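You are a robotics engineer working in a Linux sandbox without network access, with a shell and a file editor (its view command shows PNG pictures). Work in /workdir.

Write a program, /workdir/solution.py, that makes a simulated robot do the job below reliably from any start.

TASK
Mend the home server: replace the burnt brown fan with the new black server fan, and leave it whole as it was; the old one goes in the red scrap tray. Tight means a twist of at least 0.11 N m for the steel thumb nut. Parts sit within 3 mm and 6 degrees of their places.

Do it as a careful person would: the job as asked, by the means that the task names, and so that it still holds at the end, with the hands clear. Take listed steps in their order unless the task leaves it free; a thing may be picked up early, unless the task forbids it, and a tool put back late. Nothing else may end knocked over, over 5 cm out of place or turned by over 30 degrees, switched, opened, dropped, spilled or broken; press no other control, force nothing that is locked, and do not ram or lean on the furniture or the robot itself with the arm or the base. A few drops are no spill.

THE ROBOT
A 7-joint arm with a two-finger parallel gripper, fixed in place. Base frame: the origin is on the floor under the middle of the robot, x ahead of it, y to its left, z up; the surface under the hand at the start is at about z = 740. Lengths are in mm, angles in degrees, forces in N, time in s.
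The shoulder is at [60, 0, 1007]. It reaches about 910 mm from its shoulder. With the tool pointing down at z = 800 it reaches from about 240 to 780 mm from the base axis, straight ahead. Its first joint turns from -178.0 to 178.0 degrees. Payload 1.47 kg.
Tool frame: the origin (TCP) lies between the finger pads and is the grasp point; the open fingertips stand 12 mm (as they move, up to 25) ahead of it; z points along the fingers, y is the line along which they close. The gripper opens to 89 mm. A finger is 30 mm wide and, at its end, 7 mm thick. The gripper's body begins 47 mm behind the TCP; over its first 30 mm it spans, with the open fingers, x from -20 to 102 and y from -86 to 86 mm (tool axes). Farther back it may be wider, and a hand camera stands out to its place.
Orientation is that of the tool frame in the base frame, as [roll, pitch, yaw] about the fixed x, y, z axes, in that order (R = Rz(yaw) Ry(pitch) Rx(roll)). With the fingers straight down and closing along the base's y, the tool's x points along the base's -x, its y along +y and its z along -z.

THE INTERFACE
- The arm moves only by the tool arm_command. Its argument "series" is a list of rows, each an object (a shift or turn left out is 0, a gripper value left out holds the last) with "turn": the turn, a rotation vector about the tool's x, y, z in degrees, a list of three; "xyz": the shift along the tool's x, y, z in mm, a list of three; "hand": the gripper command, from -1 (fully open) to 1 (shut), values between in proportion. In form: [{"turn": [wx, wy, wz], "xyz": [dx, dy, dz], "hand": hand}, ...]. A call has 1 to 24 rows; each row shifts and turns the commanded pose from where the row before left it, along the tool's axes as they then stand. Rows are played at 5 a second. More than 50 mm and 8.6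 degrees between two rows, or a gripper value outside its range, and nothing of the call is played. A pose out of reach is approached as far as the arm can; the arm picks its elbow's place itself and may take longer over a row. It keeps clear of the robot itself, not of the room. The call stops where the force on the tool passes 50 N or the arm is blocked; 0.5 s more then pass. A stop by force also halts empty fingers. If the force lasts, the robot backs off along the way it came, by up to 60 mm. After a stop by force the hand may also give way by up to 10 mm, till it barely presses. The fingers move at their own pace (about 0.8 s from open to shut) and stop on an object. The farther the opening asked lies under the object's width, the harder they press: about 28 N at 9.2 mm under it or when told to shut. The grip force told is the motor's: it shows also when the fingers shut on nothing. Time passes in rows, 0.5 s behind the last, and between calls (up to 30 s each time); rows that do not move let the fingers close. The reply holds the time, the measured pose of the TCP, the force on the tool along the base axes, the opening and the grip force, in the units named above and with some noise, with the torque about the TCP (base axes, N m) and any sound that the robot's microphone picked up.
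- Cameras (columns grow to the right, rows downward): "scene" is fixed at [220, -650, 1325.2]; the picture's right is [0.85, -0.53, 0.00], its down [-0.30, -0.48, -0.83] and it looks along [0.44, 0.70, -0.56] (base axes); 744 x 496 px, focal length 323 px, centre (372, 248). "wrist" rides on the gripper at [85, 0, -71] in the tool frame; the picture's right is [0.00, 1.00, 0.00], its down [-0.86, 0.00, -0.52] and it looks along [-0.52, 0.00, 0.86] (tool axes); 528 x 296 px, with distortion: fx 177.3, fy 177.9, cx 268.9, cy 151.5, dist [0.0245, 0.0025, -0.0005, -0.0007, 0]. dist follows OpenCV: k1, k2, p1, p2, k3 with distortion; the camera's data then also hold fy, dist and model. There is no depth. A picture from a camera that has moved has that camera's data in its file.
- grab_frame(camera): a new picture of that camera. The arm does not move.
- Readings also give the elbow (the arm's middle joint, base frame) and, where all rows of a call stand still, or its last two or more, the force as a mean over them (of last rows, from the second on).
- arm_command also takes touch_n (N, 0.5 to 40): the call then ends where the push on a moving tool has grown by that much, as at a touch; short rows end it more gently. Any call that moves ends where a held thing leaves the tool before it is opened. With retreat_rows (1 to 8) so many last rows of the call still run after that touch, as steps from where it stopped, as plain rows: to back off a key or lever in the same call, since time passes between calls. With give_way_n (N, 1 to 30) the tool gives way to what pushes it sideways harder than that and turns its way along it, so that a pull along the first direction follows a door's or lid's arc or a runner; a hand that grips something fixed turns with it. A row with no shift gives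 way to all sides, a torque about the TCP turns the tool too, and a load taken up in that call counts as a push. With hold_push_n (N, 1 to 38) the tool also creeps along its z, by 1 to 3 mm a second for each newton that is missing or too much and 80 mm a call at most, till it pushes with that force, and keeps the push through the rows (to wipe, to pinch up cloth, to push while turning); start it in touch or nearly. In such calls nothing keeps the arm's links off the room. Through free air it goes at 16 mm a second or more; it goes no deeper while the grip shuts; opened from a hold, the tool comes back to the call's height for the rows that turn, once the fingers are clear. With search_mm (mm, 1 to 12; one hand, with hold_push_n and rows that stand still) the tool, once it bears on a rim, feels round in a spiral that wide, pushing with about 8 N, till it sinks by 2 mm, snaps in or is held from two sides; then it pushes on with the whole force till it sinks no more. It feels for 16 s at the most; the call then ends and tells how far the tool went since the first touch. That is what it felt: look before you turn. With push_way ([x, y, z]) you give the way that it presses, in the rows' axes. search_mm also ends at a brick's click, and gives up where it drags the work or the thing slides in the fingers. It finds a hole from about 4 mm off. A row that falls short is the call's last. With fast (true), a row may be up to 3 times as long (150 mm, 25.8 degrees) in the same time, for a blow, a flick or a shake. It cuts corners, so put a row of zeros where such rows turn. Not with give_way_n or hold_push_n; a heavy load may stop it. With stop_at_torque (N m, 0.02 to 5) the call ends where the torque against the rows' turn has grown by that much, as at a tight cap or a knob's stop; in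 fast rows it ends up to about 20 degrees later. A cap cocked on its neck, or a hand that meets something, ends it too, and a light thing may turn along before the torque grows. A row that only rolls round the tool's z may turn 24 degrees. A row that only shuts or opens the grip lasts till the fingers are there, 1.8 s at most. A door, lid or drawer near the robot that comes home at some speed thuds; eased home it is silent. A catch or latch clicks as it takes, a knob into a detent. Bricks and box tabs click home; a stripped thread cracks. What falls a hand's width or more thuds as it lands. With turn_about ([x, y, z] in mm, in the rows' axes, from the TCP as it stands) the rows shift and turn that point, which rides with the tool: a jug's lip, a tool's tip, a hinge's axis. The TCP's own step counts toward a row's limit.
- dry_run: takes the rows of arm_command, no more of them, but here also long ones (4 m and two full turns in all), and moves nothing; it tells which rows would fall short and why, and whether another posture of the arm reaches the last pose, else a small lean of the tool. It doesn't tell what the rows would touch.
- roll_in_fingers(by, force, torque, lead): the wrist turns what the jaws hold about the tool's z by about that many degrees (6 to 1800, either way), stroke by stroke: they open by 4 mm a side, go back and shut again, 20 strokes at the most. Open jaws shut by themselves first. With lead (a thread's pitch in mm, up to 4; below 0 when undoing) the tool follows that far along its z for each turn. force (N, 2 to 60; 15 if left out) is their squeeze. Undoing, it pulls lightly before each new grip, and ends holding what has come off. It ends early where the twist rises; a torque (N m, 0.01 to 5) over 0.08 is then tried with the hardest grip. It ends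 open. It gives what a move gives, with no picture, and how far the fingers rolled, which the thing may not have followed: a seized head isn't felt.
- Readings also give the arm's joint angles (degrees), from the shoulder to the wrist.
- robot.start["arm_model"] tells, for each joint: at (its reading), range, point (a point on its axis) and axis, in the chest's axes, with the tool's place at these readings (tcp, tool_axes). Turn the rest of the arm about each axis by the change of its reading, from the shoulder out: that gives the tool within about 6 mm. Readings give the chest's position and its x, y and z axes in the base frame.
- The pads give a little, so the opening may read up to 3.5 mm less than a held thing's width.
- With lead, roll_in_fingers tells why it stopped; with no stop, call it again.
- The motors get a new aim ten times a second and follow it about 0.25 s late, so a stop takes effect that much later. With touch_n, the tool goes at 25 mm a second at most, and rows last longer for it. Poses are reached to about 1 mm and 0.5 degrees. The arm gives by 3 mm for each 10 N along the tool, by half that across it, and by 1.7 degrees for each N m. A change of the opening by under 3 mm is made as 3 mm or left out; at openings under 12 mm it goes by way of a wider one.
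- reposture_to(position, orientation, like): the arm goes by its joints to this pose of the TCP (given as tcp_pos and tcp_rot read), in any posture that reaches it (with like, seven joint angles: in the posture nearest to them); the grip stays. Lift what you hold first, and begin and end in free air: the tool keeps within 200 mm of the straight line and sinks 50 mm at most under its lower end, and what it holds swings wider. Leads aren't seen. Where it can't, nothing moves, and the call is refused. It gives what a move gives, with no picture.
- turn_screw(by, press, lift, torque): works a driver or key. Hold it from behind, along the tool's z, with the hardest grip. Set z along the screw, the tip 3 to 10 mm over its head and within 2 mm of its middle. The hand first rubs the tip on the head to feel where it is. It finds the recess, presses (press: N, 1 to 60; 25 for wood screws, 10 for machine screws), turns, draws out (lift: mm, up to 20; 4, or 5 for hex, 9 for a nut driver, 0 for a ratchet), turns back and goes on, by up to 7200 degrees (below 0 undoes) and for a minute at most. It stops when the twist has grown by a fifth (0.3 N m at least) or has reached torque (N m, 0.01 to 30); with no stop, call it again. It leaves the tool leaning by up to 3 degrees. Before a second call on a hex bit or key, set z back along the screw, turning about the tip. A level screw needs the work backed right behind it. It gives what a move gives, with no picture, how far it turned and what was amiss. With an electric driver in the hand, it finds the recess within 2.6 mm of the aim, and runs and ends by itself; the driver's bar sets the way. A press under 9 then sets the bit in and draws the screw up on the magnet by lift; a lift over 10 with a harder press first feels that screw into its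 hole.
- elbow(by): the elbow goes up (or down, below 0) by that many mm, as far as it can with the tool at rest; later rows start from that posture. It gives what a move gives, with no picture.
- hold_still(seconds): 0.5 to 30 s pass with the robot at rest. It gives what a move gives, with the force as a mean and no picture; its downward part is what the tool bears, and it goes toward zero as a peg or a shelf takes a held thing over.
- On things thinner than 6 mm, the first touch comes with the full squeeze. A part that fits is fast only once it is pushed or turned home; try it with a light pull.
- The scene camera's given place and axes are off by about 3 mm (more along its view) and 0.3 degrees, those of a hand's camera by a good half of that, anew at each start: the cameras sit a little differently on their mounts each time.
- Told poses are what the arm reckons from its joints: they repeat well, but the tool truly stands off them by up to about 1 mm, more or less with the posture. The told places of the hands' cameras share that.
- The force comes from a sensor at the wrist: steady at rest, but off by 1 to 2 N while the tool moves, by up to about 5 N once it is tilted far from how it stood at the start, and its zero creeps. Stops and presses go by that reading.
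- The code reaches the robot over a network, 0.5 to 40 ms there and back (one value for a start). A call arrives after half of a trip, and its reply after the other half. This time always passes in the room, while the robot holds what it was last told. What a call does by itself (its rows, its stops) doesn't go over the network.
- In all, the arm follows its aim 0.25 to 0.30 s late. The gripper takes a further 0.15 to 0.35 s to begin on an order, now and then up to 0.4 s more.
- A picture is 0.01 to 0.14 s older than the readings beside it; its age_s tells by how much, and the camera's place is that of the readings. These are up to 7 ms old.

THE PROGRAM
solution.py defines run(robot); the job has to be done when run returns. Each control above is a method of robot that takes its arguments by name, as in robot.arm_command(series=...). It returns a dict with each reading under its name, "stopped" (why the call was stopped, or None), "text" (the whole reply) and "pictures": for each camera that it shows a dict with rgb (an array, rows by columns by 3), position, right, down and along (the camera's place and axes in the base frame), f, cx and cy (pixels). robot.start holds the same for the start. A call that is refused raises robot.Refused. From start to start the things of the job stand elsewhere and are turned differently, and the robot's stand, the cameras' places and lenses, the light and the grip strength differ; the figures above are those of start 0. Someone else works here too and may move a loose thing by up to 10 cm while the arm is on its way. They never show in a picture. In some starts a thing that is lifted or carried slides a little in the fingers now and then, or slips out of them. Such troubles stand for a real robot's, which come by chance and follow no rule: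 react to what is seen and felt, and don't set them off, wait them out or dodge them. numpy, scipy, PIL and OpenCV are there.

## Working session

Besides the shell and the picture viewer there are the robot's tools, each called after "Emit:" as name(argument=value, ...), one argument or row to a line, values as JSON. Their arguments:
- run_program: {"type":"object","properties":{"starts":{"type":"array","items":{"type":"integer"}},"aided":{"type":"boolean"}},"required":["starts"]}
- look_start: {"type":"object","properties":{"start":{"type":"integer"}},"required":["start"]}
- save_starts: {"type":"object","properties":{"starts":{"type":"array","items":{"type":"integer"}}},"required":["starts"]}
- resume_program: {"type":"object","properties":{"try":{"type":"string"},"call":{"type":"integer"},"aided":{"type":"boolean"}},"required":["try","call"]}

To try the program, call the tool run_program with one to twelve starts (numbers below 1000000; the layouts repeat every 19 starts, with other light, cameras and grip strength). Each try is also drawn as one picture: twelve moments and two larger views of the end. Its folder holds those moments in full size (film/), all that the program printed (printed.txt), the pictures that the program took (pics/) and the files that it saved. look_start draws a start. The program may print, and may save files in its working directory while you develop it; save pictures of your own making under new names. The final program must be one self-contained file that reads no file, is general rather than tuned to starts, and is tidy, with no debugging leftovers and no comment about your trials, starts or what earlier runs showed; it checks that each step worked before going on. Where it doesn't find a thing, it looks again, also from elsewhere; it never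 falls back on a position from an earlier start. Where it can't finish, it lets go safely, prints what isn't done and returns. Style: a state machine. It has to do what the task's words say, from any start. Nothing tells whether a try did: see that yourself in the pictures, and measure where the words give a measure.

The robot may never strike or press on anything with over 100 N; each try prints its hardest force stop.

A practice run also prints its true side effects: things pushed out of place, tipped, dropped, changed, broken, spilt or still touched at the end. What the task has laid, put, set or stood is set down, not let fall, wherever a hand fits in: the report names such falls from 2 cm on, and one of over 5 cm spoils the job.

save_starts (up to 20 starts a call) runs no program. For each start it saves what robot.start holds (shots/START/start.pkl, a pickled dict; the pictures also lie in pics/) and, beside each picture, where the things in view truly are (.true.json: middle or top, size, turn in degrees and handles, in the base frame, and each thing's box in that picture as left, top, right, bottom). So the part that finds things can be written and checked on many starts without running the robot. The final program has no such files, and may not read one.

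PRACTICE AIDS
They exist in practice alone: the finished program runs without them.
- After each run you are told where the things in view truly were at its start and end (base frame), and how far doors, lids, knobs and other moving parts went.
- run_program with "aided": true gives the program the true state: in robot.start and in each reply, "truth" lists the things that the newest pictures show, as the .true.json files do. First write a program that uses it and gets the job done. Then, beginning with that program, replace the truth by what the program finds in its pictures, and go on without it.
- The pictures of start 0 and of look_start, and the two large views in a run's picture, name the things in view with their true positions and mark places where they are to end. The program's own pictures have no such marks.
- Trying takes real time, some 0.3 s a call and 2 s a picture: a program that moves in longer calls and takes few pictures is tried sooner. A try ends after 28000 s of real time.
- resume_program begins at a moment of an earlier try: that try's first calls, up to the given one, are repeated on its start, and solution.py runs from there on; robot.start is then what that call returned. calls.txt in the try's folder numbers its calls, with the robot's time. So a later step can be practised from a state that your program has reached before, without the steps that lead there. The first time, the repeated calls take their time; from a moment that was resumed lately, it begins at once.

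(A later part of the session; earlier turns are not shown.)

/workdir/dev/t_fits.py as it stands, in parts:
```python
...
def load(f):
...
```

Emit:
run_program(
  starts=[1048,1049,1050,1051,1052,1053,1054,1055,1056,1057],
)

```text
start 1048: the program ran to its end; ended at 689 s after 413 calls; force stops 0; side effects: none; picture: runs/046_start1048/film.png
truly, at the start (base frame, mm): open home server middle [416.0, 437.0, 770.0], turned -10.0 degrees; black server fan middle [361.0, 427.0, 765.0], turned -10.0 degrees; black server fan middle [576.0, 253.0, 760.0], turned 168.0 degrees; black server fan middle [463.0, 408.0, 765.0], turned -10.0 degrees; blue fan bar middle [412.0, 417.0, 793.0], turned -10.0 degrees; steel thumb nut middle [324.0, 433.0, 794.0], turned -10.0 degrees; steel thumb nut middle [501.0, 401.0, 794.0], turned -10.0 degrees; burnt brown fan middle [412.0, 417.0, 765.0], turned -10.0 degrees; red scrap tray top [201.0, 574.0, 744.0], turned -31.0 degrees; server leaflet middle [567.0, 623.0, 883.0], turned -31.0 degrees
truly, at the end (base frame, mm): open home server middle [415.0, 437.0, 770.0], turned -10.0 degrees; black server fan middle [360.0, 426.0, 765.0], turned -10.0 degrees; black server fan middle [411.0, 416.0, 765.0], turned -10.0 degrees; black server fan middle [463.0, 407.0, 765.0], turned -10.0 degrees; blue fan bar middle [411.0, 416.0, 793.0], turned -11.0 degrees; steel thumb nut middle [323.0, 433.0, 794.0], turned -39.0 degrees; steel thumb nut middle [500.0, 400.0, 794.0], turned 13.0 degrees; burnt brown fan middle [201.0, 574.0, 764.0], turned -30.0 degrees; red scrap tray top [201.0, 574.0, 744.0], turned -31.0 degrees; server leaflet middle [567.0, 623.0, 883.0], turned -31.0 degrees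; red scrap tray middle [201.0, 574.0, 754.0], turned -31.0 degrees
Done: the new fan is in, the bar is clamped, and the burnt fan is in the tray.

start 1049: the program ran to its end; ended at 710 s after 414 calls; force stops 0; side effects: none; picture: runs/046_start1049/film.png
truly, at the start (base frame, mm): open home server middle [519.0, 370.0, 770.0], turned -23.0 degrees; black server fan middle [463.0, 371.0, 765.0], turned -23.0 degrees; black server fan middle [641.0, 195.0, 760.0], turned 157.0 degrees; black server fan middle [559.0, 331.0, 765.0], turned -23.0 degrees; blue fan bar middle [511.0, 351.0, 793.0], turned -23.0 degrees; steel thumb nut middle [428.0, 386.0, 794.0], turned -23.0 degrees; steel thumb nut middle [594.0, 316.0, 794.0], turned -23.0 degrees; burnt brown fan middle [511.0, 351.0, 765.0], turned -23.0 degrees; red scrap tray top [356.0, 555.0, 744.0], turned -44.0 degrees
truly, at the end (base frame, mm): open home server middle [518.0, 370.0, 770.0], turned -23.0 degrees; black server fan middle [462.0, 371.0, 765.0], turned -23.0 degrees; black server fan middle [510.0, 351.0, 765.0], turned -23.0 degrees; black server fan middle [558.0, 331.0, 765.0], turned -23.0 degrees; blue fan bar middle [510.0, 351.0, 793.0], turned -23.0 degrees; steel thumb nut middle [427.0, 386.0, 794.0], turned -71.0 degrees; steel thumb nut middle [593.0, 316.0, 794.0], turned 13.0 degrees; burnt brown fan middle [355.0, 556.0, 764.0], turned -45.0 degrees; red scrap tray top [356.0, 555.0, 744.0], turned -44.0 degrees; server leaflet middle [641.0, 602.0, 883.0], turned -45.0 degrees; red scrap tray middle [356.0, 555.0, 754.0], turned -44.0 degrees
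Done: the new fan is in, the bar is clamped, and the burnt fan is in the tray.

start 1050: the program ran to its end; ended at 775 s after 448 calls; force stops 0; side effects: none; picture: runs/046_start1050/film.png
truly, at the start (base frame, mm): open home server middle [371.0, 491.0, 770.0], turned -56.0 degrees; black server fan middle [325.0, 523.0, 765.0], turned -56.0 degrees; black server fan middle [692.0, 397.0, 760.0], turned 25.0 degrees; black server fan middle [383.0, 437.0, 765.0], turned -56.0 degrees; blue fan bar middle [354.0, 480.0, 793.0], turned -56.0 degrees; steel thumb nut middle [304.0, 555.0, 794.0], turned -56.0 degrees; steel thumb nut middle [404.0, 405.0, 794.0], turned -56.0 degrees; burnt brown fan middle [354.0, 480.0, 765.0], turned -56.0 degrees; red scrap tray top [145.0, 670.0, 744.0], turned -36.0 degrees; red scrap tray middle [145.0, 670.0, 754.0], turned -36.0 degrees
truly, at the end (base frame, mm): open home server middle [371.0, 491.0, 770.0], turned -56.0 degrees; black server fan middle [325.0, 523.0, 765.0], turned -56.0 degrees; black server fan middle [354.0, 479.0, 765.0], turned -56.0 degrees; black server fan middle [382.0, 436.0, 765.0], turned -56.0 degrees; blue fan bar middle [353.0, 480.0, 793.0], turned -57.0 degrees; steel thumb nut middle [304.0, 554.0, 794.0], turned -123.0 degrees; steel thumb nut middle [404.0, 405.0, 794.0], turned 30.0 degrees; burnt brown fan middle [143.0, 671.0, 764.0], turned -35.0 degrees; red scrap tray top [145.0, 670.0, 744.0], turned -36.0 degrees; server leaflet middle [520.0, 690.0, 883.0], turned -37.0 degrees; red scrap tray middle [145.0, 670.0, 754.0], turned -36.0 degrees
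fetch: the right nut slipped
Done: the new fan is in, the bar is clamped, and the burnt fan is in the tray.

start 1051: the program ran to its end; ended at 751 s after 435 calls; force stops 0; side effects: none; picture: runs/046_start1051/film.png
truly, at the start (base frame, mm): open home server middle [378.0, 602.0, 770.0], turned -44.0 degrees; black server fan middle [326.0, 624.0, 765.0], turned -44.0 degrees; black server fan middle [545.0, 491.0, 760.0], turned 13.0 degrees; black server fan middle [401.0, 551.0, 765.0], turned -44.0 degrees; blue fan bar middle [364.0, 588.0, 793.0], turned -44.0 degrees; steel thumb nut middle [299.0, 651.0, 794.0], turned -44.0 degrees; steel thumb nut middle [428.0, 525.0, 794.0], turned -44.0 degrees; burnt brown fan middle [363.0, 588.0, 765.0], turned -44.0 degrees; red scrap tray top [192.0, 744.0, 744.0], turned -35.0 degrees; red scrap tray middle [192.0, 744.0, 754.0], turned -35.0 degrees
truly, at the end (base frame, mm): open home server middle [378.0, 602.0, 770.0], turned -44.0 degrees; black server fan middle [326.0, 624.0, 765.0], turned -44.0 degrees; black server fan middle [363.0, 588.0, 765.0], turned -44.0 degrees; black server fan middle [400.0, 551.0, 765.0], turned -44.0 degrees; blue fan bar middle [362.0, 588.0, 793.0], turned -45.0 degrees; steel thumb nut middle [299.0, 650.0, 794.0], turned -97.0 degrees; steel thumb nut middle [428.0, 525.0, 794.0], turned -67.0 degrees; burnt brown fan middle [190.0, 733.0, 764.0], turned -125.0 degrees; red scrap tray top [192.0, 744.0, 744.0], turned -35.0 degrees; server leaflet middle [526.0, 776.0, 883.0], turned -33.0 degrees; red scrap tray middle [192.0, 744.0, 754.0], turned -35.0 degrees
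Done: the new fan is in, the bar is clamped, and the burnt fan is in the tray.

start 1052: the program ran to its end; ended at 866 s after 497 calls; force stops 0; side effects: none; picture: runs/046_start1052/film.png
truly, at the start (base frame, mm): open home server middle [479.0, 410.0, 770.0], turned -31.0 degrees; black server fan middle [424.0, 419.0, 765.0], turned -31.0 degrees; black server fan middle [601.0, 215.0, 760.0], turned -12.0 degrees; black server fan middle [513.0, 365.0, 765.0], turned -31.0 degrees; blue fan bar middle [469.0, 392.0, 793.0], turned -31.0 degrees; steel thumb nut middle [392.0, 438.0, 794.0], turned -31.0 degrees; steel thumb nut middle [546.0, 346.0, 794.0], turned -31.0 degrees; burnt brown fan middle [469.0, 392.0, 765.0], turned -31.0 degrees; red scrap tray top [263.0, 581.0, 744.0], turned -37.0 degrees
truly, at the end (base frame, mm): open home server middle [479.0, 409.0, 770.0], turned -31.0 degrees; black server fan middle [424.0, 418.0, 765.0], turned -31.0 degrees; black server fan middle [469.0, 392.0, 765.0], turned -31.0 degrees; black server fan middle [513.0, 365.0, 765.0], turned -31.0 degrees; blue fan bar middle [469.0, 391.0, 793.0], turned -31.0 degrees; steel thumb nut middle [391.0, 438.0, 794.0], turned -80.0 degrees; steel thumb nut middle [546.0, 345.0, 794.0], turned -107.0 degrees; burnt brown fan middle [262.0, 582.0, 764.0], turned -37.0 degrees; red scrap tray top [263.0, 581.0, 744.0], turned -37.0 degrees; server leaflet middle [676.0, 550.0, 883.0], turned -36.0 degrees; red scrap tray middle [263.0, 581.0, 754.0], turned -37.0 degrees
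fetch: the right nut slipped
shift: the right nut slipped
Done: the new fan is in, the bar is clamped, and the burnt fan is in the tray.

start 1053: the program ran to its end; ended at 777 s after 459 calls; force stops 0; side effects: none; picture: runs/046_start1053/film.png
truly, at the start (base frame, mm): open home server middle [587.0, 266.0, 770.0], turned -54.0 degrees; black server fan middle [539.0, 296.0, 765.0], turned -54.0 degrees; black server fan middle [821.0, 119.0, 760.0], turned -96.0 degrees; black server fan middle [601.0, 212.0, 765.0], turned -54.0 degrees; blue fan bar middle [570.0, 254.0, 793.0], turned -54.0 degrees; steel thumb nut middle [517.0, 327.0, 794.0], turned -54.0 degrees; steel thumb nut middle [623.0, 182.0, 794.0], turned -54.0 degrees; burnt brown fan middle [570.0, 254.0, 765.0], turned -54.0 degrees; red scrap tray top [436.0, 493.0, 744.0], turned -52.0 degrees
truly, at the end (base frame, mm): open home server middle [586.0, 266.0, 770.0], turned -54.0 degrees; black server fan middle [538.0, 296.0, 765.0], turned -54.0 degrees; black server fan middle [569.0, 254.0, 765.0], turned -54.0 degrees; black server fan middle [600.0, 212.0, 765.0], turned -54.0 degrees; blue fan bar middle [569.0, 254.0, 793.0], turned -54.0 degrees; steel thumb nut middle [516.0, 327.0, 794.0], turned -80.0 degrees; steel thumb nut middle [623.0, 182.0, 794.0], turned -58.0 degrees; burnt brown fan middle [434.0, 493.0, 764.0], turned -52.0 degrees; red scrap tray top [436.0, 493.0, 744.0], turned -52.0 degrees; server leaflet middle [745.0, 428.0, 883.0], turned -51.0 degrees; red scrap tray middle [436.0, 493.0, 754.0], turned -52.0 degrees
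fetch: the fingers did not close on the bar
Done: the new fan is in, the bar is clamped, and the burnt fan is in the tray.

start 1054: the program ran to its end; ended at 709 s after 414 calls; force stops 0; side effects: none; picture: runs/046_start1054/film.png
truly, at the start (base frame, mm): open home server middle [498.0, 390.0, 770.0], turned -41.0 degrees; black server fan middle [445.0, 408.0, 765.0], turned -41.0 degrees; black server fan middle [623.0, 179.0, 760.0], turned 41.0 degrees; black server fan middle [524.0, 340.0, 765.0], turned -41.0 degrees; blue fan bar middle [484.0, 374.0, 793.0], turned -41.0 degrees; steel thumb nut middle [416.0, 433.0, 794.0], turned -41.0 degrees; steel thumb nut middle [552.0, 315.0, 794.0], turned -41.0 degrees; burnt brown fan middle [484.0, 374.0, 765.0], turned -41.0 degrees; red scrap tray top [307.0, 601.0, 744.0], turned -47.0 degrees
truly, at the end (base frame, mm): open home server middle [498.0, 390.0, 770.0], turned -41.0 degrees; black server fan middle [445.0, 408.0, 765.0], turned -41.0 degrees; black server fan middle [485.0, 374.0, 765.0], turned -41.0 degrees; black server fan middle [524.0, 340.0, 765.0], turned -41.0 degrees; blue fan bar middle [483.0, 374.0, 793.0], turned -41.0 degrees; steel thumb nut middle [416.0, 433.0, 794.0], turned -95.0 degrees; steel thumb nut middle [553.0, 315.0, 794.0], turned -39.0 degrees; burnt brown fan middle [306.0, 602.0, 764.0], turned -46.0 degrees; red scrap tray top [307.0, 601.0, 744.0], turned -47.0 degrees; server leaflet middle [648.0, 564.0, 883.0], turned -48.0 degrees; red scrap tray middle [307.0, 601.0, 754.0], turned -47.0 degrees
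Done: the new fan is in, the bar is clamped, and the burnt fan is in the tray.

start 1055: the program ran to its end; ended at 747 s after 437 calls; force stops 0; side effects: none; picture: runs/046_start1055/film.png
truly, at the start (base frame, mm): open home server middle [451.0, 376.0, 770.0], turned -50.0 degrees; black server fan middle [401.0, 403.0, 765.0], turned -50.0 degrees; black server fan middle [716.0, 298.0, 760.0], turned 108.0 degrees; black server fan middle [469.0, 323.0, 765.0], turned -50.0 degrees; blue fan bar middle [435.0, 363.0, 793.0], turned -50.0 degrees; steel thumb nut middle [377.0, 432.0, 794.0], turned -50.0 degrees; steel thumb nut middle [493.0, 294.0, 794.0], turned -50.0 degrees; burnt brown fan middle [435.0, 363.0, 765.0], turned -50.0 degrees; red scrap tray top [187.0, 570.0, 744.0], turned -35.0 degrees; server leaflet middle [555.0, 591.0, 883.0], turned -35.0 degrees; red scrap tray middle [187.0, 570.0, 754.0], turned -35.0 degrees
truly, at the end (base frame, mm): open home server middle [451.0, 376.0, 770.0], turned -50.0 degrees; black server fan middle [401.0, 402.0, 765.0], turned -50.0 degrees; black server fan middle [435.0, 363.0, 765.0], turned -50.0 degrees; black server fan middle [469.0, 323.0, 765.0], turned -50.0 degrees; blue fan bar middle [435.0, 363.0, 793.0], turned -50.0 degrees; steel thumb nut middle [377.0, 432.0, 794.0], turned -107.0 degrees; steel thumb nut middle [493.0, 294.0, 794.0], turned -49.0 degrees; burnt brown fan middle [186.0, 572.0, 764.0], turned -35.0 degrees; red scrap tray top [187.0, 570.0, 744.0], turned -35.0 degrees; server leaflet middle [555.0, 591.0, 883.0], turned -35.0 degrees
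Done: the new fan is in, the bar is clamped, and the burnt fan is in the tray.

start 1056: the program ran to its end; ended at 751 s after 433 calls; force stops 0; side effects: none; picture: runs/046_start1056/film.png
truly, at the start (base frame, mm): open home server middle [388.0, 459.0, 770.0], turned -50.0 degrees; black server fan middle [339.0, 486.0, 765.0], turned -50.0 degrees; black server fan middle [696.0, 314.0, 760.0], turned -70.0 degrees; black server fan middle [405.0, 406.0, 765.0], turned -50.0 degrees; blue fan bar middle [372.0, 446.0, 793.0], turned -50.0 degrees; steel thumb nut middle [315.0, 515.0, 794.0], turned -50.0 degrees; steel thumb nut middle [429.0, 377.0, 794.0], turned -50.0 degrees; burnt brown fan middle [372.0, 446.0, 765.0], turned -50.0 degrees; red scrap tray top [174.0, 603.0, 744.0], turned -32.0 degrees; server leaflet middle [556.0, 639.0, 883.0], turned -31.0 degrees
truly, at the end (base frame, mm): open home server middle [387.0, 459.0, 770.0], turned -51.0 degrees; black server fan middle [338.0, 486.0, 765.0], turned -51.0 degrees; black server fan middle [371.0, 445.0, 765.0], turned -51.0 degrees; black server fan middle [404.0, 405.0, 765.0], turned -51.0 degrees; blue fan bar middle [371.0, 446.0, 793.0], turned -51.0 degrees; steel thumb nut middle [314.0, 515.0, 794.0], turned -125.0 degrees; steel thumb nut middle [429.0, 376.0, 794.0], turned -58.0 degrees; burnt brown fan middle [174.0, 604.0, 764.0], turned -33.0 degrees; red scrap tray top [174.0, 603.0, 744.0], turned -32.0 degrees; server leaflet middle [556.0, 639.0, 883.0], turned -31.0 degrees; red scrap tray middle [174.0, 603.0, 754.0], turned -32.0 degrees
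Done: the new fan is in, the bar is clamped, and the burnt fan is in the tray.

start 1057: the program ran to its end; ended at 726 s after 426 calls; force stops 0; side effects: none; picture: runs/046_start1057/film.png
truly, at the start (base frame, mm): open home server middle [431.0, 410.0, 770.0], turned -23.0 degrees; black server fan middle [375.0, 411.0, 765.0], turned -23.0 degrees; black server fan middle [652.0, 356.0, 760.0], turned -36.0 degrees; black server fan middle [472.0, 371.0, 765.0], turned -23.0 degrees; blue fan bar middle [423.0, 391.0, 793.0], turned -23.0 degrees; steel thumb nut middle [340.0, 426.0, 794.0], turned -23.0 degrees; steel thumb nut middle [507.0, 357.0, 794.0], turned -23.0 degrees; burnt brown fan middle [423.0, 391.0, 765.0], turned -23.0 degrees; red scrap tray top [264.0, 584.0, 744.0], turned -38.0 degrees; red scrap tray middle [264.0, 584.0, 754.0], turned -38.0 degrees
truly, at the end (base frame, mm): open home server middle [431.0, 410.0, 770.0], turned -23.0 degrees; black server fan middle [375.0, 411.0, 765.0], turned -23.0 degrees; black server fan middle [424.0, 391.0, 765.0], turned -23.0 degrees; black server fan middle [471.0, 371.0, 765.0], turned -23.0 degrees; blue fan bar middle [423.0, 391.0, 793.0], turned -23.0 degrees; steel thumb nut middle [340.0, 426.0, 794.0], turned -71.0 degrees; steel thumb nut middle [506.0, 357.0, 794.0], turned -6.0 degrees; burnt brown fan middle [264.0, 583.0, 764.0], turned -38.0 degrees; red scrap tray top [264.0, 584.0, 744.0], turned -38.0 degrees; server leaflet middle [635.0, 572.0, 883.0], turned -39.0 degrees; red scrap tray middle [264.0, 584.0, 754.0], turned -38.0 degrees
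Done: the new fan is in, the bar is clamped, and the burnt fan is in the tray.
```

Emit:
run_program(
  starts=[1058,1059,1060,1061,1062,1063,1064,1065,1066],
)

```text
start 1058: the program ran to its end; ended at 708 s after 411 calls; force stops 0; side effects: none; picture: runs/047_start1058/film.png
truly, at the start (base frame, mm): open home server middle [574.0, 154.0, 770.0], turned -41.0 degrees; black server fan middle [521.0, 172.0, 765.0], turned -41.0 degrees; black server fan middle [682.0, -8.0, 760.0], turned 85.0 degrees; black server fan middle [600.0, 104.0, 765.0], turned -41.0 degrees; blue fan bar middle [560.0, 138.0, 793.0], turned -41.0 degrees; steel thumb nut middle [493.0, 197.0, 794.0], turned -41.0 degrees; steel thumb nut middle [628.0, 79.0, 794.0], turned -41.0 degrees; burnt brown fan middle [560.0, 138.0, 765.0], turned -41.0 degrees; red scrap tray top [403.0, 417.0, 744.0], turned -52.0 degrees; red scrap tray middle [403.0, 417.0, 754.0], turned -52.0 degrees
truly, at the end (base frame, mm): open home server middle [574.0, 154.0, 770.0], turned -41.0 degrees; black server fan middle [521.0, 172.0, 765.0], turned -41.0 degrees; black server fan middle [561.0, 138.0, 765.0], turned -41.0 degrees; black server fan middle [600.0, 104.0, 765.0], turned -41.0 degrees; blue fan bar middle [560.0, 138.0, 793.0], turned -41.0 degrees; steel thumb nut middle [493.0, 197.0, 794.0], turned -70.0 degrees; steel thumb nut middle [628.0, 79.0, 794.0], turned -25.0 degrees; burnt brown fan middle [403.0, 417.0, 764.0], turned -52.0 degrees; red scrap tray top [403.0, 417.0, 744.0], turned -52.0 degrees; server leaflet middle [757.0, 311.0, 883.0], turned -49.0 degrees
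Done: the new fan is in, the bar is clamped, and the burnt fan is in the tray.

start 1059: the program ran to its end; ended at 744 s after 441 calls; force stops 0; side effects: none; picture: runs/047_start1059/film.png
truly, at the start (base frame, mm): open home server middle [454.0, 355.0, 770.0], turned -55.0 degrees; black server fan middle [408.0, 386.0, 765.0], turned -55.0 degrees; black server fan middle [596.0, 161.0, 760.0], turned 87.0 degrees; black server fan middle [468.0, 301.0, 765.0], turned -55.0 degrees; blue fan bar middle [438.0, 343.0, 793.0], turned -55.0 degrees; steel thumb nut middle [386.0, 417.0, 794.0], turned -55.0 degrees; steel thumb nut middle [490.0, 270.0, 794.0], turned -55.0 degrees; burnt brown fan middle [438.0, 343.0, 765.0], turned -55.0 degrees; red scrap tray top [242.0, 576.0, 744.0], turned -41.0 degrees
truly, at the end (base frame, mm): open home server middle [454.0, 355.0, 770.0], turned -55.0 degrees; black server fan middle [407.0, 386.0, 765.0], turned -55.0 degrees; black server fan middle [438.0, 343.0, 765.0], turned -55.0 degrees; black server fan middle [467.0, 301.0, 765.0], turned -55.0 degrees; blue fan bar middle [438.0, 343.0, 793.0], turned -55.0 degrees; steel thumb nut middle [386.0, 417.0, 794.0], turned -116.0 degrees; steel thumb nut middle [490.0, 270.0, 794.0], turned -60.0 degrees; burnt brown fan middle [242.0, 576.0, 764.0], turned -41.0 degrees; red scrap tray top [242.0, 576.0, 744.0], turned -41.0 degrees; server leaflet middle [511.0, 625.0, 883.0], turned -43.0 degrees
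fetch: the fingers did not close on the left nut
Done: the new fan is in, the bar is clamped, and the burnt fan is in the tray.

start 1060: the program ran to its end; ended at 829 s after 480 calls; force stops 0; side effects: none; picture: runs/047_start1060/film.png
truly, at the start (base frame, mm): open home server middle [616.0, 340.0, 770.0], turned -61.0 degrees; black server fan middle [573.0, 376.0, 765.0], turned -61.0 degrees; black server fan middle [798.0, 227.0, 760.0], turned 36.0 degrees; black server fan middle [623.0, 284.0, 765.0], turned -61.0 degrees; blue fan bar middle [598.0, 330.0, 793.0], turned -61.0 degrees; steel thumb nut middle [555.0, 409.0, 794.0], turned -61.0 degrees; steel thumb nut middle [641.0, 251.0, 794.0], turned -61.0 degrees; burnt brown fan middle [598.0, 330.0, 765.0], turned -61.0 degrees; red scrap tray top [417.0, 547.0, 744.0], turned -45.0 degrees; red scrap tray middle [417.0, 547.0, 754.0], turned -45.0 degrees
truly, at the end (base frame, mm): open home server middle [616.0, 340.0, 770.0], turned -61.0 degrees; black server fan middle [573.0, 375.0, 765.0], turned -62.0 degrees; black server fan middle [598.0, 330.0, 765.0], turned -61.0 degrees; black server fan middle [622.0, 284.0, 765.0], turned -61.0 degrees; blue fan bar middle [597.0, 330.0, 793.0], turned -62.0 degrees; steel thumb nut middle [555.0, 409.0, 794.0], turned -117.0 degrees; steel thumb nut middle [641.0, 251.0, 794.0], turned -101.0 degrees; burnt brown fan middle [415.0, 549.0, 764.0], turned -45.0 degrees; red scrap tray top [417.0, 547.0, 744.0], turned -45.0 degrees; server leaflet middle [759.0, 525.0, 883.0], turned -45.0 degrees; red scrap tray middle [417.0, 547.0, 754.0], turned -45.0 degrees
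fetch: the right nut slipped
Done: the new fan is in, the bar is clamped, and the burnt fan is in the tray.

start 1061: the program ran to its end; ended at 694 s after 411 calls; force stops 0; side effects: none; picture: runs/047_start1061/film.png
truly, at the start (base frame, mm): open home server middle [435.0, 357.0, 770.0], turned -46.0 degrees; black server fan middle [384.0, 380.0, 765.0], turned -46.0 degrees; black server fan middle [637.0, 229.0, 760.0], turned -92.0 degrees; black server fan middle [457.0, 306.0, 765.0], turned -46.0 degrees; blue fan bar middle [420.0, 343.0, 793.0], turned -46.0 degrees; steel thumb nut middle [357.0, 407.0, 794.0], turned -46.0 degrees; steel thumb nut middle [483.0, 278.0, 794.0], turned -46.0 degrees; burnt brown fan middle [420.0, 343.0, 765.0], turned -46.0 degrees; red scrap tray top [247.0, 533.0, 744.0], turned -41.0 degrees; red scrap tray middle [247.0, 533.0, 754.0], turned -41.0 degrees
truly, at the end (base frame, mm): open home server middle [435.0, 357.0, 770.0], turned -46.0 degrees; black server fan middle [384.0, 380.0, 765.0], turned -46.0 degrees; black server fan middle [420.0, 343.0, 765.0], turned -46.0 degrees; black server fan middle [457.0, 305.0, 765.0], turned -46.0 degrees; blue fan bar middle [420.0, 342.0, 793.0], turned -46.0 degrees; steel thumb nut middle [357.0, 407.0, 794.0], turned -117.0 degrees; steel thumb nut middle [483.0, 278.0, 794.0], turned -41.0 degrees; burnt brown fan middle [247.0, 534.0, 764.0], turned -41.0 degrees; red scrap tray top [247.0, 533.0, 744.0], turned -41.0 degrees; server leaflet middle [588.0, 533.0, 883.0], turned -45.0 degrees; red scrap tray middle [247.0, 533.0, 754.0], turned -41.0 degrees
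Done: the new fan is in, the bar is clamped, and the burnt fan is in the tray.

start 1062: the program ran to its end; ended at 678 s after 411 calls; force stops 0; side effects: none; picture: runs/047_start1062/film.png
truly, at the start (base frame, mm): open home server middle [382.0, 367.0, 770.0], turned -46.0 degrees; black server fan middle [332.0, 390.0, 765.0], turned -46.0 degrees; black server fan middle [609.0, 331.0, 760.0], turned -60.0 degrees; black server fan middle [404.0, 315.0, 765.0], turned -46.0 degrees; blue fan bar middle [368.0, 352.0, 793.0], turned -46.0 degrees; steel thumb nut middle [305.0, 417.0, 794.0], turned -46.0 degrees; steel thumb nut middle [430.0, 287.0, 794.0], turned -46.0 degrees; burnt brown fan middle [368.0, 352.0, 765.0], turned -46.0 degrees; red scrap tray top [179.0, 521.0, 744.0], turned -32.0 degrees; server leaflet middle [608.0, 512.0, 883.0], turned -28.0 degrees; red scrap tray middle [179.0, 521.0, 754.0], turned -32.0 degrees
truly, at the end (base frame, mm): open home server middle [382.0, 366.0, 770.0], turned -46.0 degrees; black server fan middle [331.0, 389.0, 765.0], turned -46.0 degrees; black server fan middle [366.0, 352.0, 765.0], turned -46.0 degrees; black server fan middle [403.0, 314.0, 765.0], turned -46.0 degrees; blue fan bar middle [366.0, 352.0, 793.0], turned -46.0 degrees; steel thumb nut middle [305.0, 417.0, 794.0], turned -116.0 degrees; steel thumb nut middle [429.0, 287.0, 794.0], turned -43.0 degrees; burnt brown fan middle [177.0, 522.0, 764.0], turned -33.0 degrees; red scrap tray top [179.0, 521.0, 744.0], turned -32.0 degrees; server leaflet middle [608.0, 512.0, 883.0], turned -28.0 degrees; red scrap tray middle [179.0, 521.0, 754.0], turned -32.0 degrees
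Done: the new fan is in, the bar is clamped, and the burnt fan is in the tray.

start 1063: the program ran to its end; ended at 694 s after 414 calls; force stops 0; side effects: none; picture: runs/047_start1063/film.png
truly, at the start (base frame, mm): open home server middle [468.0, 292.0, 770.0], turned -60.0 degrees; black server fan middle [425.0, 326.0, 765.0], turned -60.0 degrees; black server fan middle [588.0, 138.0, 760.0], turned -138.0 degrees; black server fan middle [477.0, 236.0, 765.0], turned -60.0 degrees; blue fan bar middle [451.0, 281.0, 793.0], turned -60.0 degrees; steel thumb nut middle [406.0, 359.0, 794.0], turned -60.0 degrees; steel thumb nut middle [496.0, 203.0, 794.0], turned -60.0 degrees; burnt brown fan middle [451.0, 281.0, 765.0], turned -60.0 degrees; red scrap tray top [222.0, 548.0, 744.0], turned -43.0 degrees; red scrap tray middle [222.0, 548.0, 754.0], turned -43.0 degrees
truly, at the end (base frame, mm): open home server middle [468.0, 291.0, 770.0], turned -60.0 degrees; black server fan middle [424.0, 326.0, 765.0], turned -60.0 degrees; black server fan middle [451.0, 281.0, 765.0], turned -60.0 degrees; black server fan middle [476.0, 236.0, 765.0], turned -60.0 degrees; blue fan bar middle [450.0, 281.0, 793.0], turned -60.0 degrees; steel thumb nut middle [405.0, 359.0, 794.0], turned -128.0 degrees; steel thumb nut middle [496.0, 203.0, 794.0], turned -106.0 degrees; burnt brown fan middle [221.0, 549.0, 764.0], turned -42.0 degrees; red scrap tray top [222.0, 548.0, 744.0], turned -43.0 degrees; server leaflet middle [586.0, 530.0, 883.0], turned -43.0 degrees
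Done: the new fan is in, the bar is clamped, and the burnt fan is in the tray.

start 1064: the program ran to its end; ended at 734 s after 433 calls; force stops 0; side effects: none; picture: runs/047_start1064/film.png
truly, at the start (base frame, mm): open home server middle [478.0, 477.0, 770.0], turned -50.0 degrees; black server fan middle [429.0, 504.0, 765.0], turned -50.0 degrees; black server fan middle [672.0, 375.0, 760.0], turned -120.0 degrees; black server fan middle [495.0, 424.0, 765.0], turned -50.0 degrees; blue fan bar middle [462.0, 464.0, 793.0], turned -50.0 degrees; steel thumb nut middle [404.0, 533.0, 794.0], turned -50.0 degrees; steel thumb nut middle [520.0, 395.0, 794.0], turned -50.0 degrees; burnt brown fan middle [462.0, 464.0, 765.0], turned -50.0 degrees; red scrap tray top [240.0, 676.0, 744.0], turned -34.0 degrees
truly, at the end (base frame, mm): open home server middle [477.0, 476.0, 770.0], turned -50.0 degrees; black server fan middle [428.0, 502.0, 765.0], turned -50.0 degrees; black server fan middle [462.0, 463.0, 765.0], turned -50.0 degrees; black server fan middle [495.0, 423.0, 765.0], turned -50.0 degrees; blue fan bar middle [461.0, 463.0, 793.0], turned -50.0 degrees; steel thumb nut middle [403.0, 531.0, 794.0], turned 81.0 degrees; steel thumb nut middle [520.0, 394.0, 794.0], turned -58.0 degrees; burnt brown fan middle [238.0, 676.0, 764.0], turned -35.0 degrees; red scrap tray top [240.0, 676.0, 744.0], turned -34.0 degrees; server leaflet middle [555.0, 711.0, 883.0], turned -32.0 degrees
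Done: the new fan is in, the bar is clamped, and the burnt fan is in the tray.

start 1065: the program ran to its end; ended at 696 s after 412 calls; force stops 0; side effects: none; picture: runs/047_start1065/film.png
truly, at the start (base frame, mm): open home server middle [479.0, 385.0, 770.0], turned -48.0 degrees; black server fan middle [428.0, 410.0, 765.0], turned -48.0 degrees; black server fan middle [654.0, 124.0, 760.0], turned 28.0 degrees; black server fan middle [498.0, 333.0, 765.0], turned -48.0 degrees; blue fan bar middle [463.0, 371.0, 793.0], turned -48.0 degrees; steel thumb nut middle [403.0, 438.0, 794.0], turned -48.0 degrees; steel thumb nut middle [524.0, 305.0, 794.0], turned -48.0 degrees; burnt brown fan middle [463.0, 371.0, 765.0], turned -48.0 degrees; red scrap tray top [334.0, 572.0, 744.0], turned -54.0 degrees; red scrap tray middle [334.0, 572.0, 754.0], turned -54.0 degrees
truly, at the end (base frame, mm): open home server middle [478.0, 385.0, 770.0], turned -48.0 degrees; black server fan middle [428.0, 409.0, 765.0], turned -48.0 degrees; black server fan middle [463.0, 371.0, 765.0], turned -48.0 degrees; black server fan middle [498.0, 332.0, 765.0], turned -48.0 degrees; blue fan bar middle [462.0, 371.0, 793.0], turned -48.0 degrees; steel thumb nut middle [403.0, 438.0, 794.0], turned -117.0 degrees; steel thumb nut middle [523.0, 304.0, 794.0], turned -45.0 degrees; burnt brown fan middle [333.0, 573.0, 764.0], turned -55.0 degrees; red scrap tray top [334.0, 572.0, 744.0], turned -54.0 degrees; server leaflet middle [715.0, 439.0, 883.0], turned -54.0 degrees; red scrap tray middle [334.0, 572.0, 754.0], turned -54.0 degrees
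Done: the new fan is in, the bar is clamped, and the burnt fan is in the tray.

start 1066: the program ran to its end; ended at 694 s after 414 calls; force stops 0; side effects: none; picture: runs/047_start1066/film.png
truly, at the start (base frame, mm): open home server middle [544.0, 277.0, 770.0], turned -43.0 degrees; black server fan middle [492.0, 298.0, 765.0], turned -43.0 degrees; black server fan middle [726.0, 199.0, 760.0], turned 180.0 degrees; black server fan middle [568.0, 227.0, 765.0], turned -43.0 degrees; blue fan bar middle [530.0, 262.0, 793.0], turned -43.0 degrees; steel thumb nut middle [465.0, 324.0, 794.0], turned -43.0 degrees; steel thumb nut middle [596.0, 201.0, 794.0], turned -43.0 degrees; burnt brown fan middle [530.0, 262.0, 765.0], turned -43.0 degrees; red scrap tray top [316.0, 533.0, 744.0], turned -47.0 degrees; red scrap tray middle [316.0, 533.0, 754.0], turned -47.0 degrees
truly, at the end (base frame, mm): open home server middle [544.0, 277.0, 770.0], turned -43.0 degrees; black server fan middle [492.0, 298.0, 765.0], turned -43.0 degrees; black server fan middle [530.0, 263.0, 765.0], turned -44.0 degrees; black server fan middle [568.0, 226.0, 765.0], turned -43.0 degrees; blue fan bar middle [529.0, 263.0, 793.0], turned -44.0 degrees; steel thumb nut middle [465.0, 324.0, 794.0], turned -87.0 degrees; steel thumb nut middle [595.0, 201.0, 794.0], turned -159.0 degrees; burnt brown fan middle [315.0, 534.0, 764.0], turned -46.0 degrees; red scrap tray top [316.0, 533.0, 744.0], turned -47.0 degrees; server leaflet middle [596.0, 523.0, 883.0], turned -46.0 degrees
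Done: the new fan is in, the bar is clamped, and the burnt fan is in the tray.
```

View /workdir/runs/046_start1052/film.png

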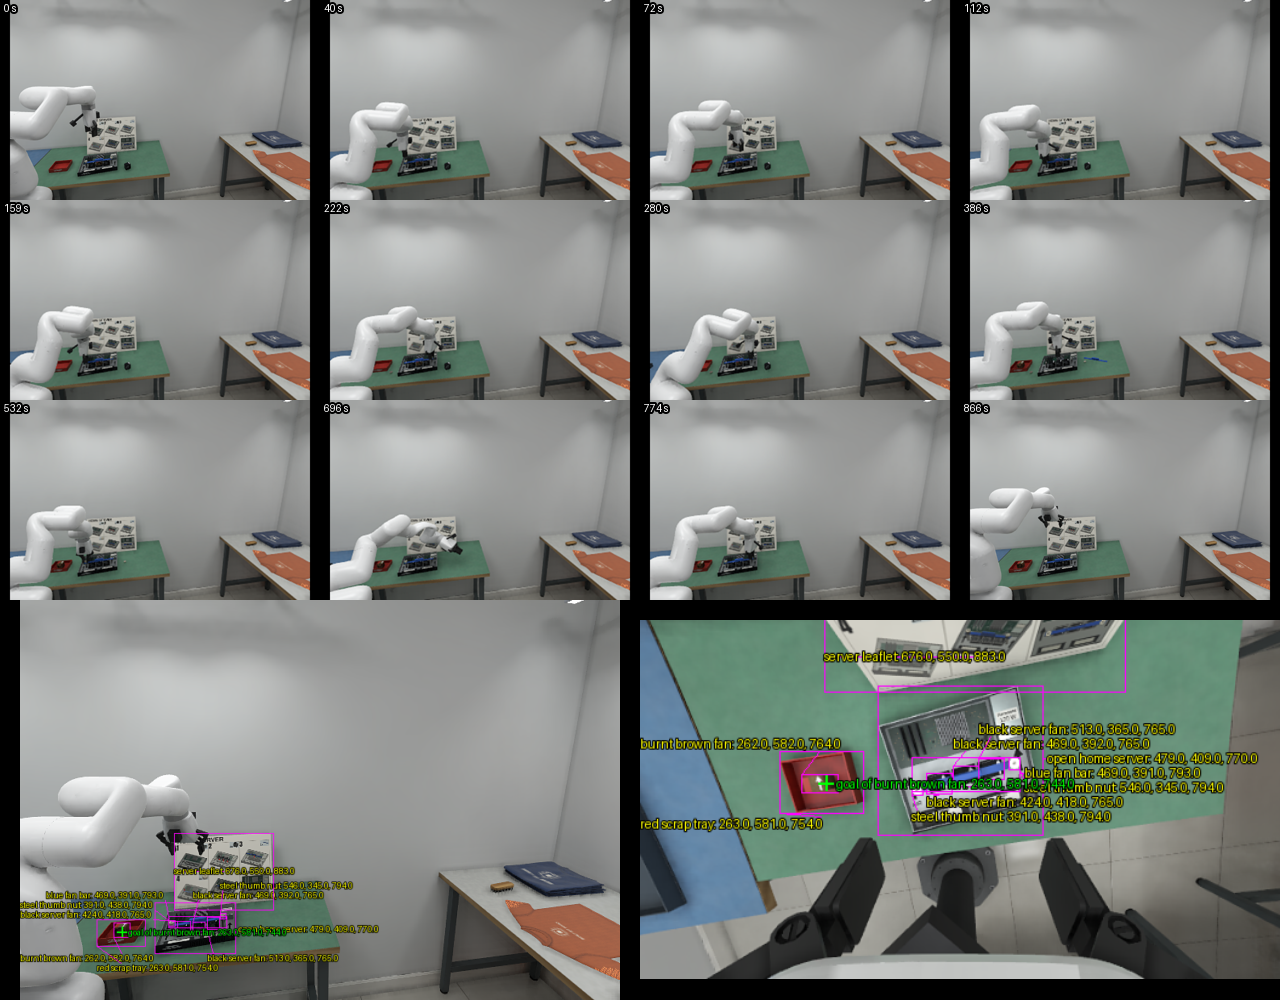

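```bash
cd /workdir && cmp solution.py dev/final_v3.py && cat runs/*_start10[0-6][0-9]/printed.txt | grep -E "slipped" | sed 's/^\[[0-9]*\] //' | sort | uniq -c; python - <<'E'
import glob,os,json,cv2,numpy as np
rows=[]
for d in ('046_start1050','046_start1052','047_start1060'):
    ims=[]
    for f in sorted(glob.glob('runs/'+d+'/pics/*_wrist.json'),key=lambda f:int(os.path.basename(f).split('_')[0])):
        z=json.load(open(f))['position'][2]
        if z<846:
            i=cv2.resize(cv2.imread(f[:-4]+'png')[150:225,225:310],None,fx=4,fy=4,interpolation=cv2.INTER_CUBIC)
            cv2.putText(i,'%s %s z%.1f'%(d[-4:],os.path.basename(f)[:3],z-71),(5,20),0,0.6,(0,255,255),2); ims.append(i)
    rows.append(np.hstack((ims+[ims[0]*0]*4)[:4]))
cv2.imwrite('/tmp/a.png',np.vstack(rows))
E
```

```text
      1 fetch: the bar slipped
      1 fetch: the left nut slipped
      2 fetch: the new fan slipped
      4 fetch: the right nut slipped
      1 fit_fan: the new fan slipped
      2 park: the left nut slipped
      3 park: the right nut slipped
      1 shift: the new fan slipped
      1 shift: the right nut slipped
```

View /tmp/a.png

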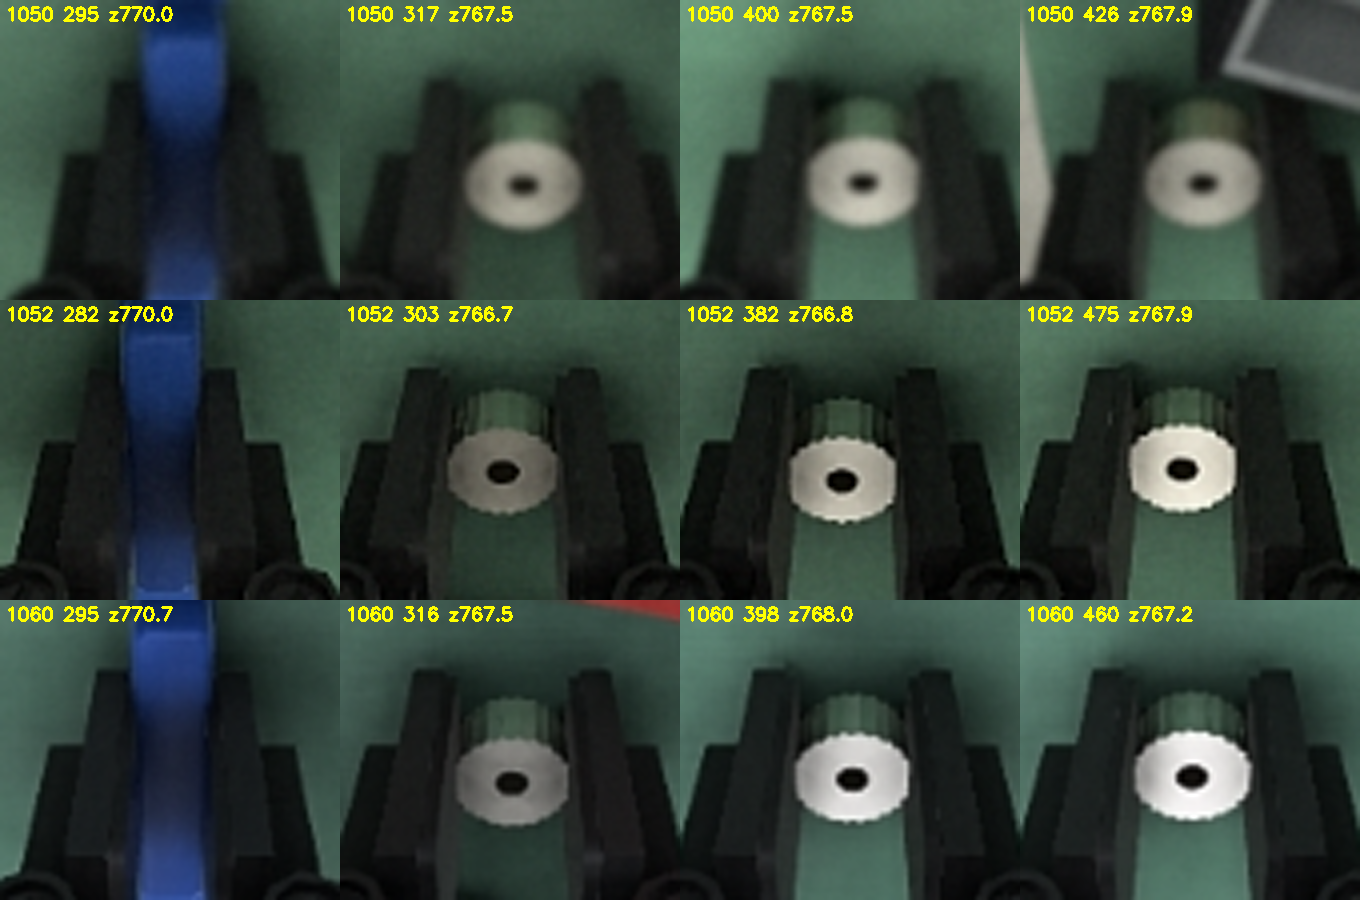

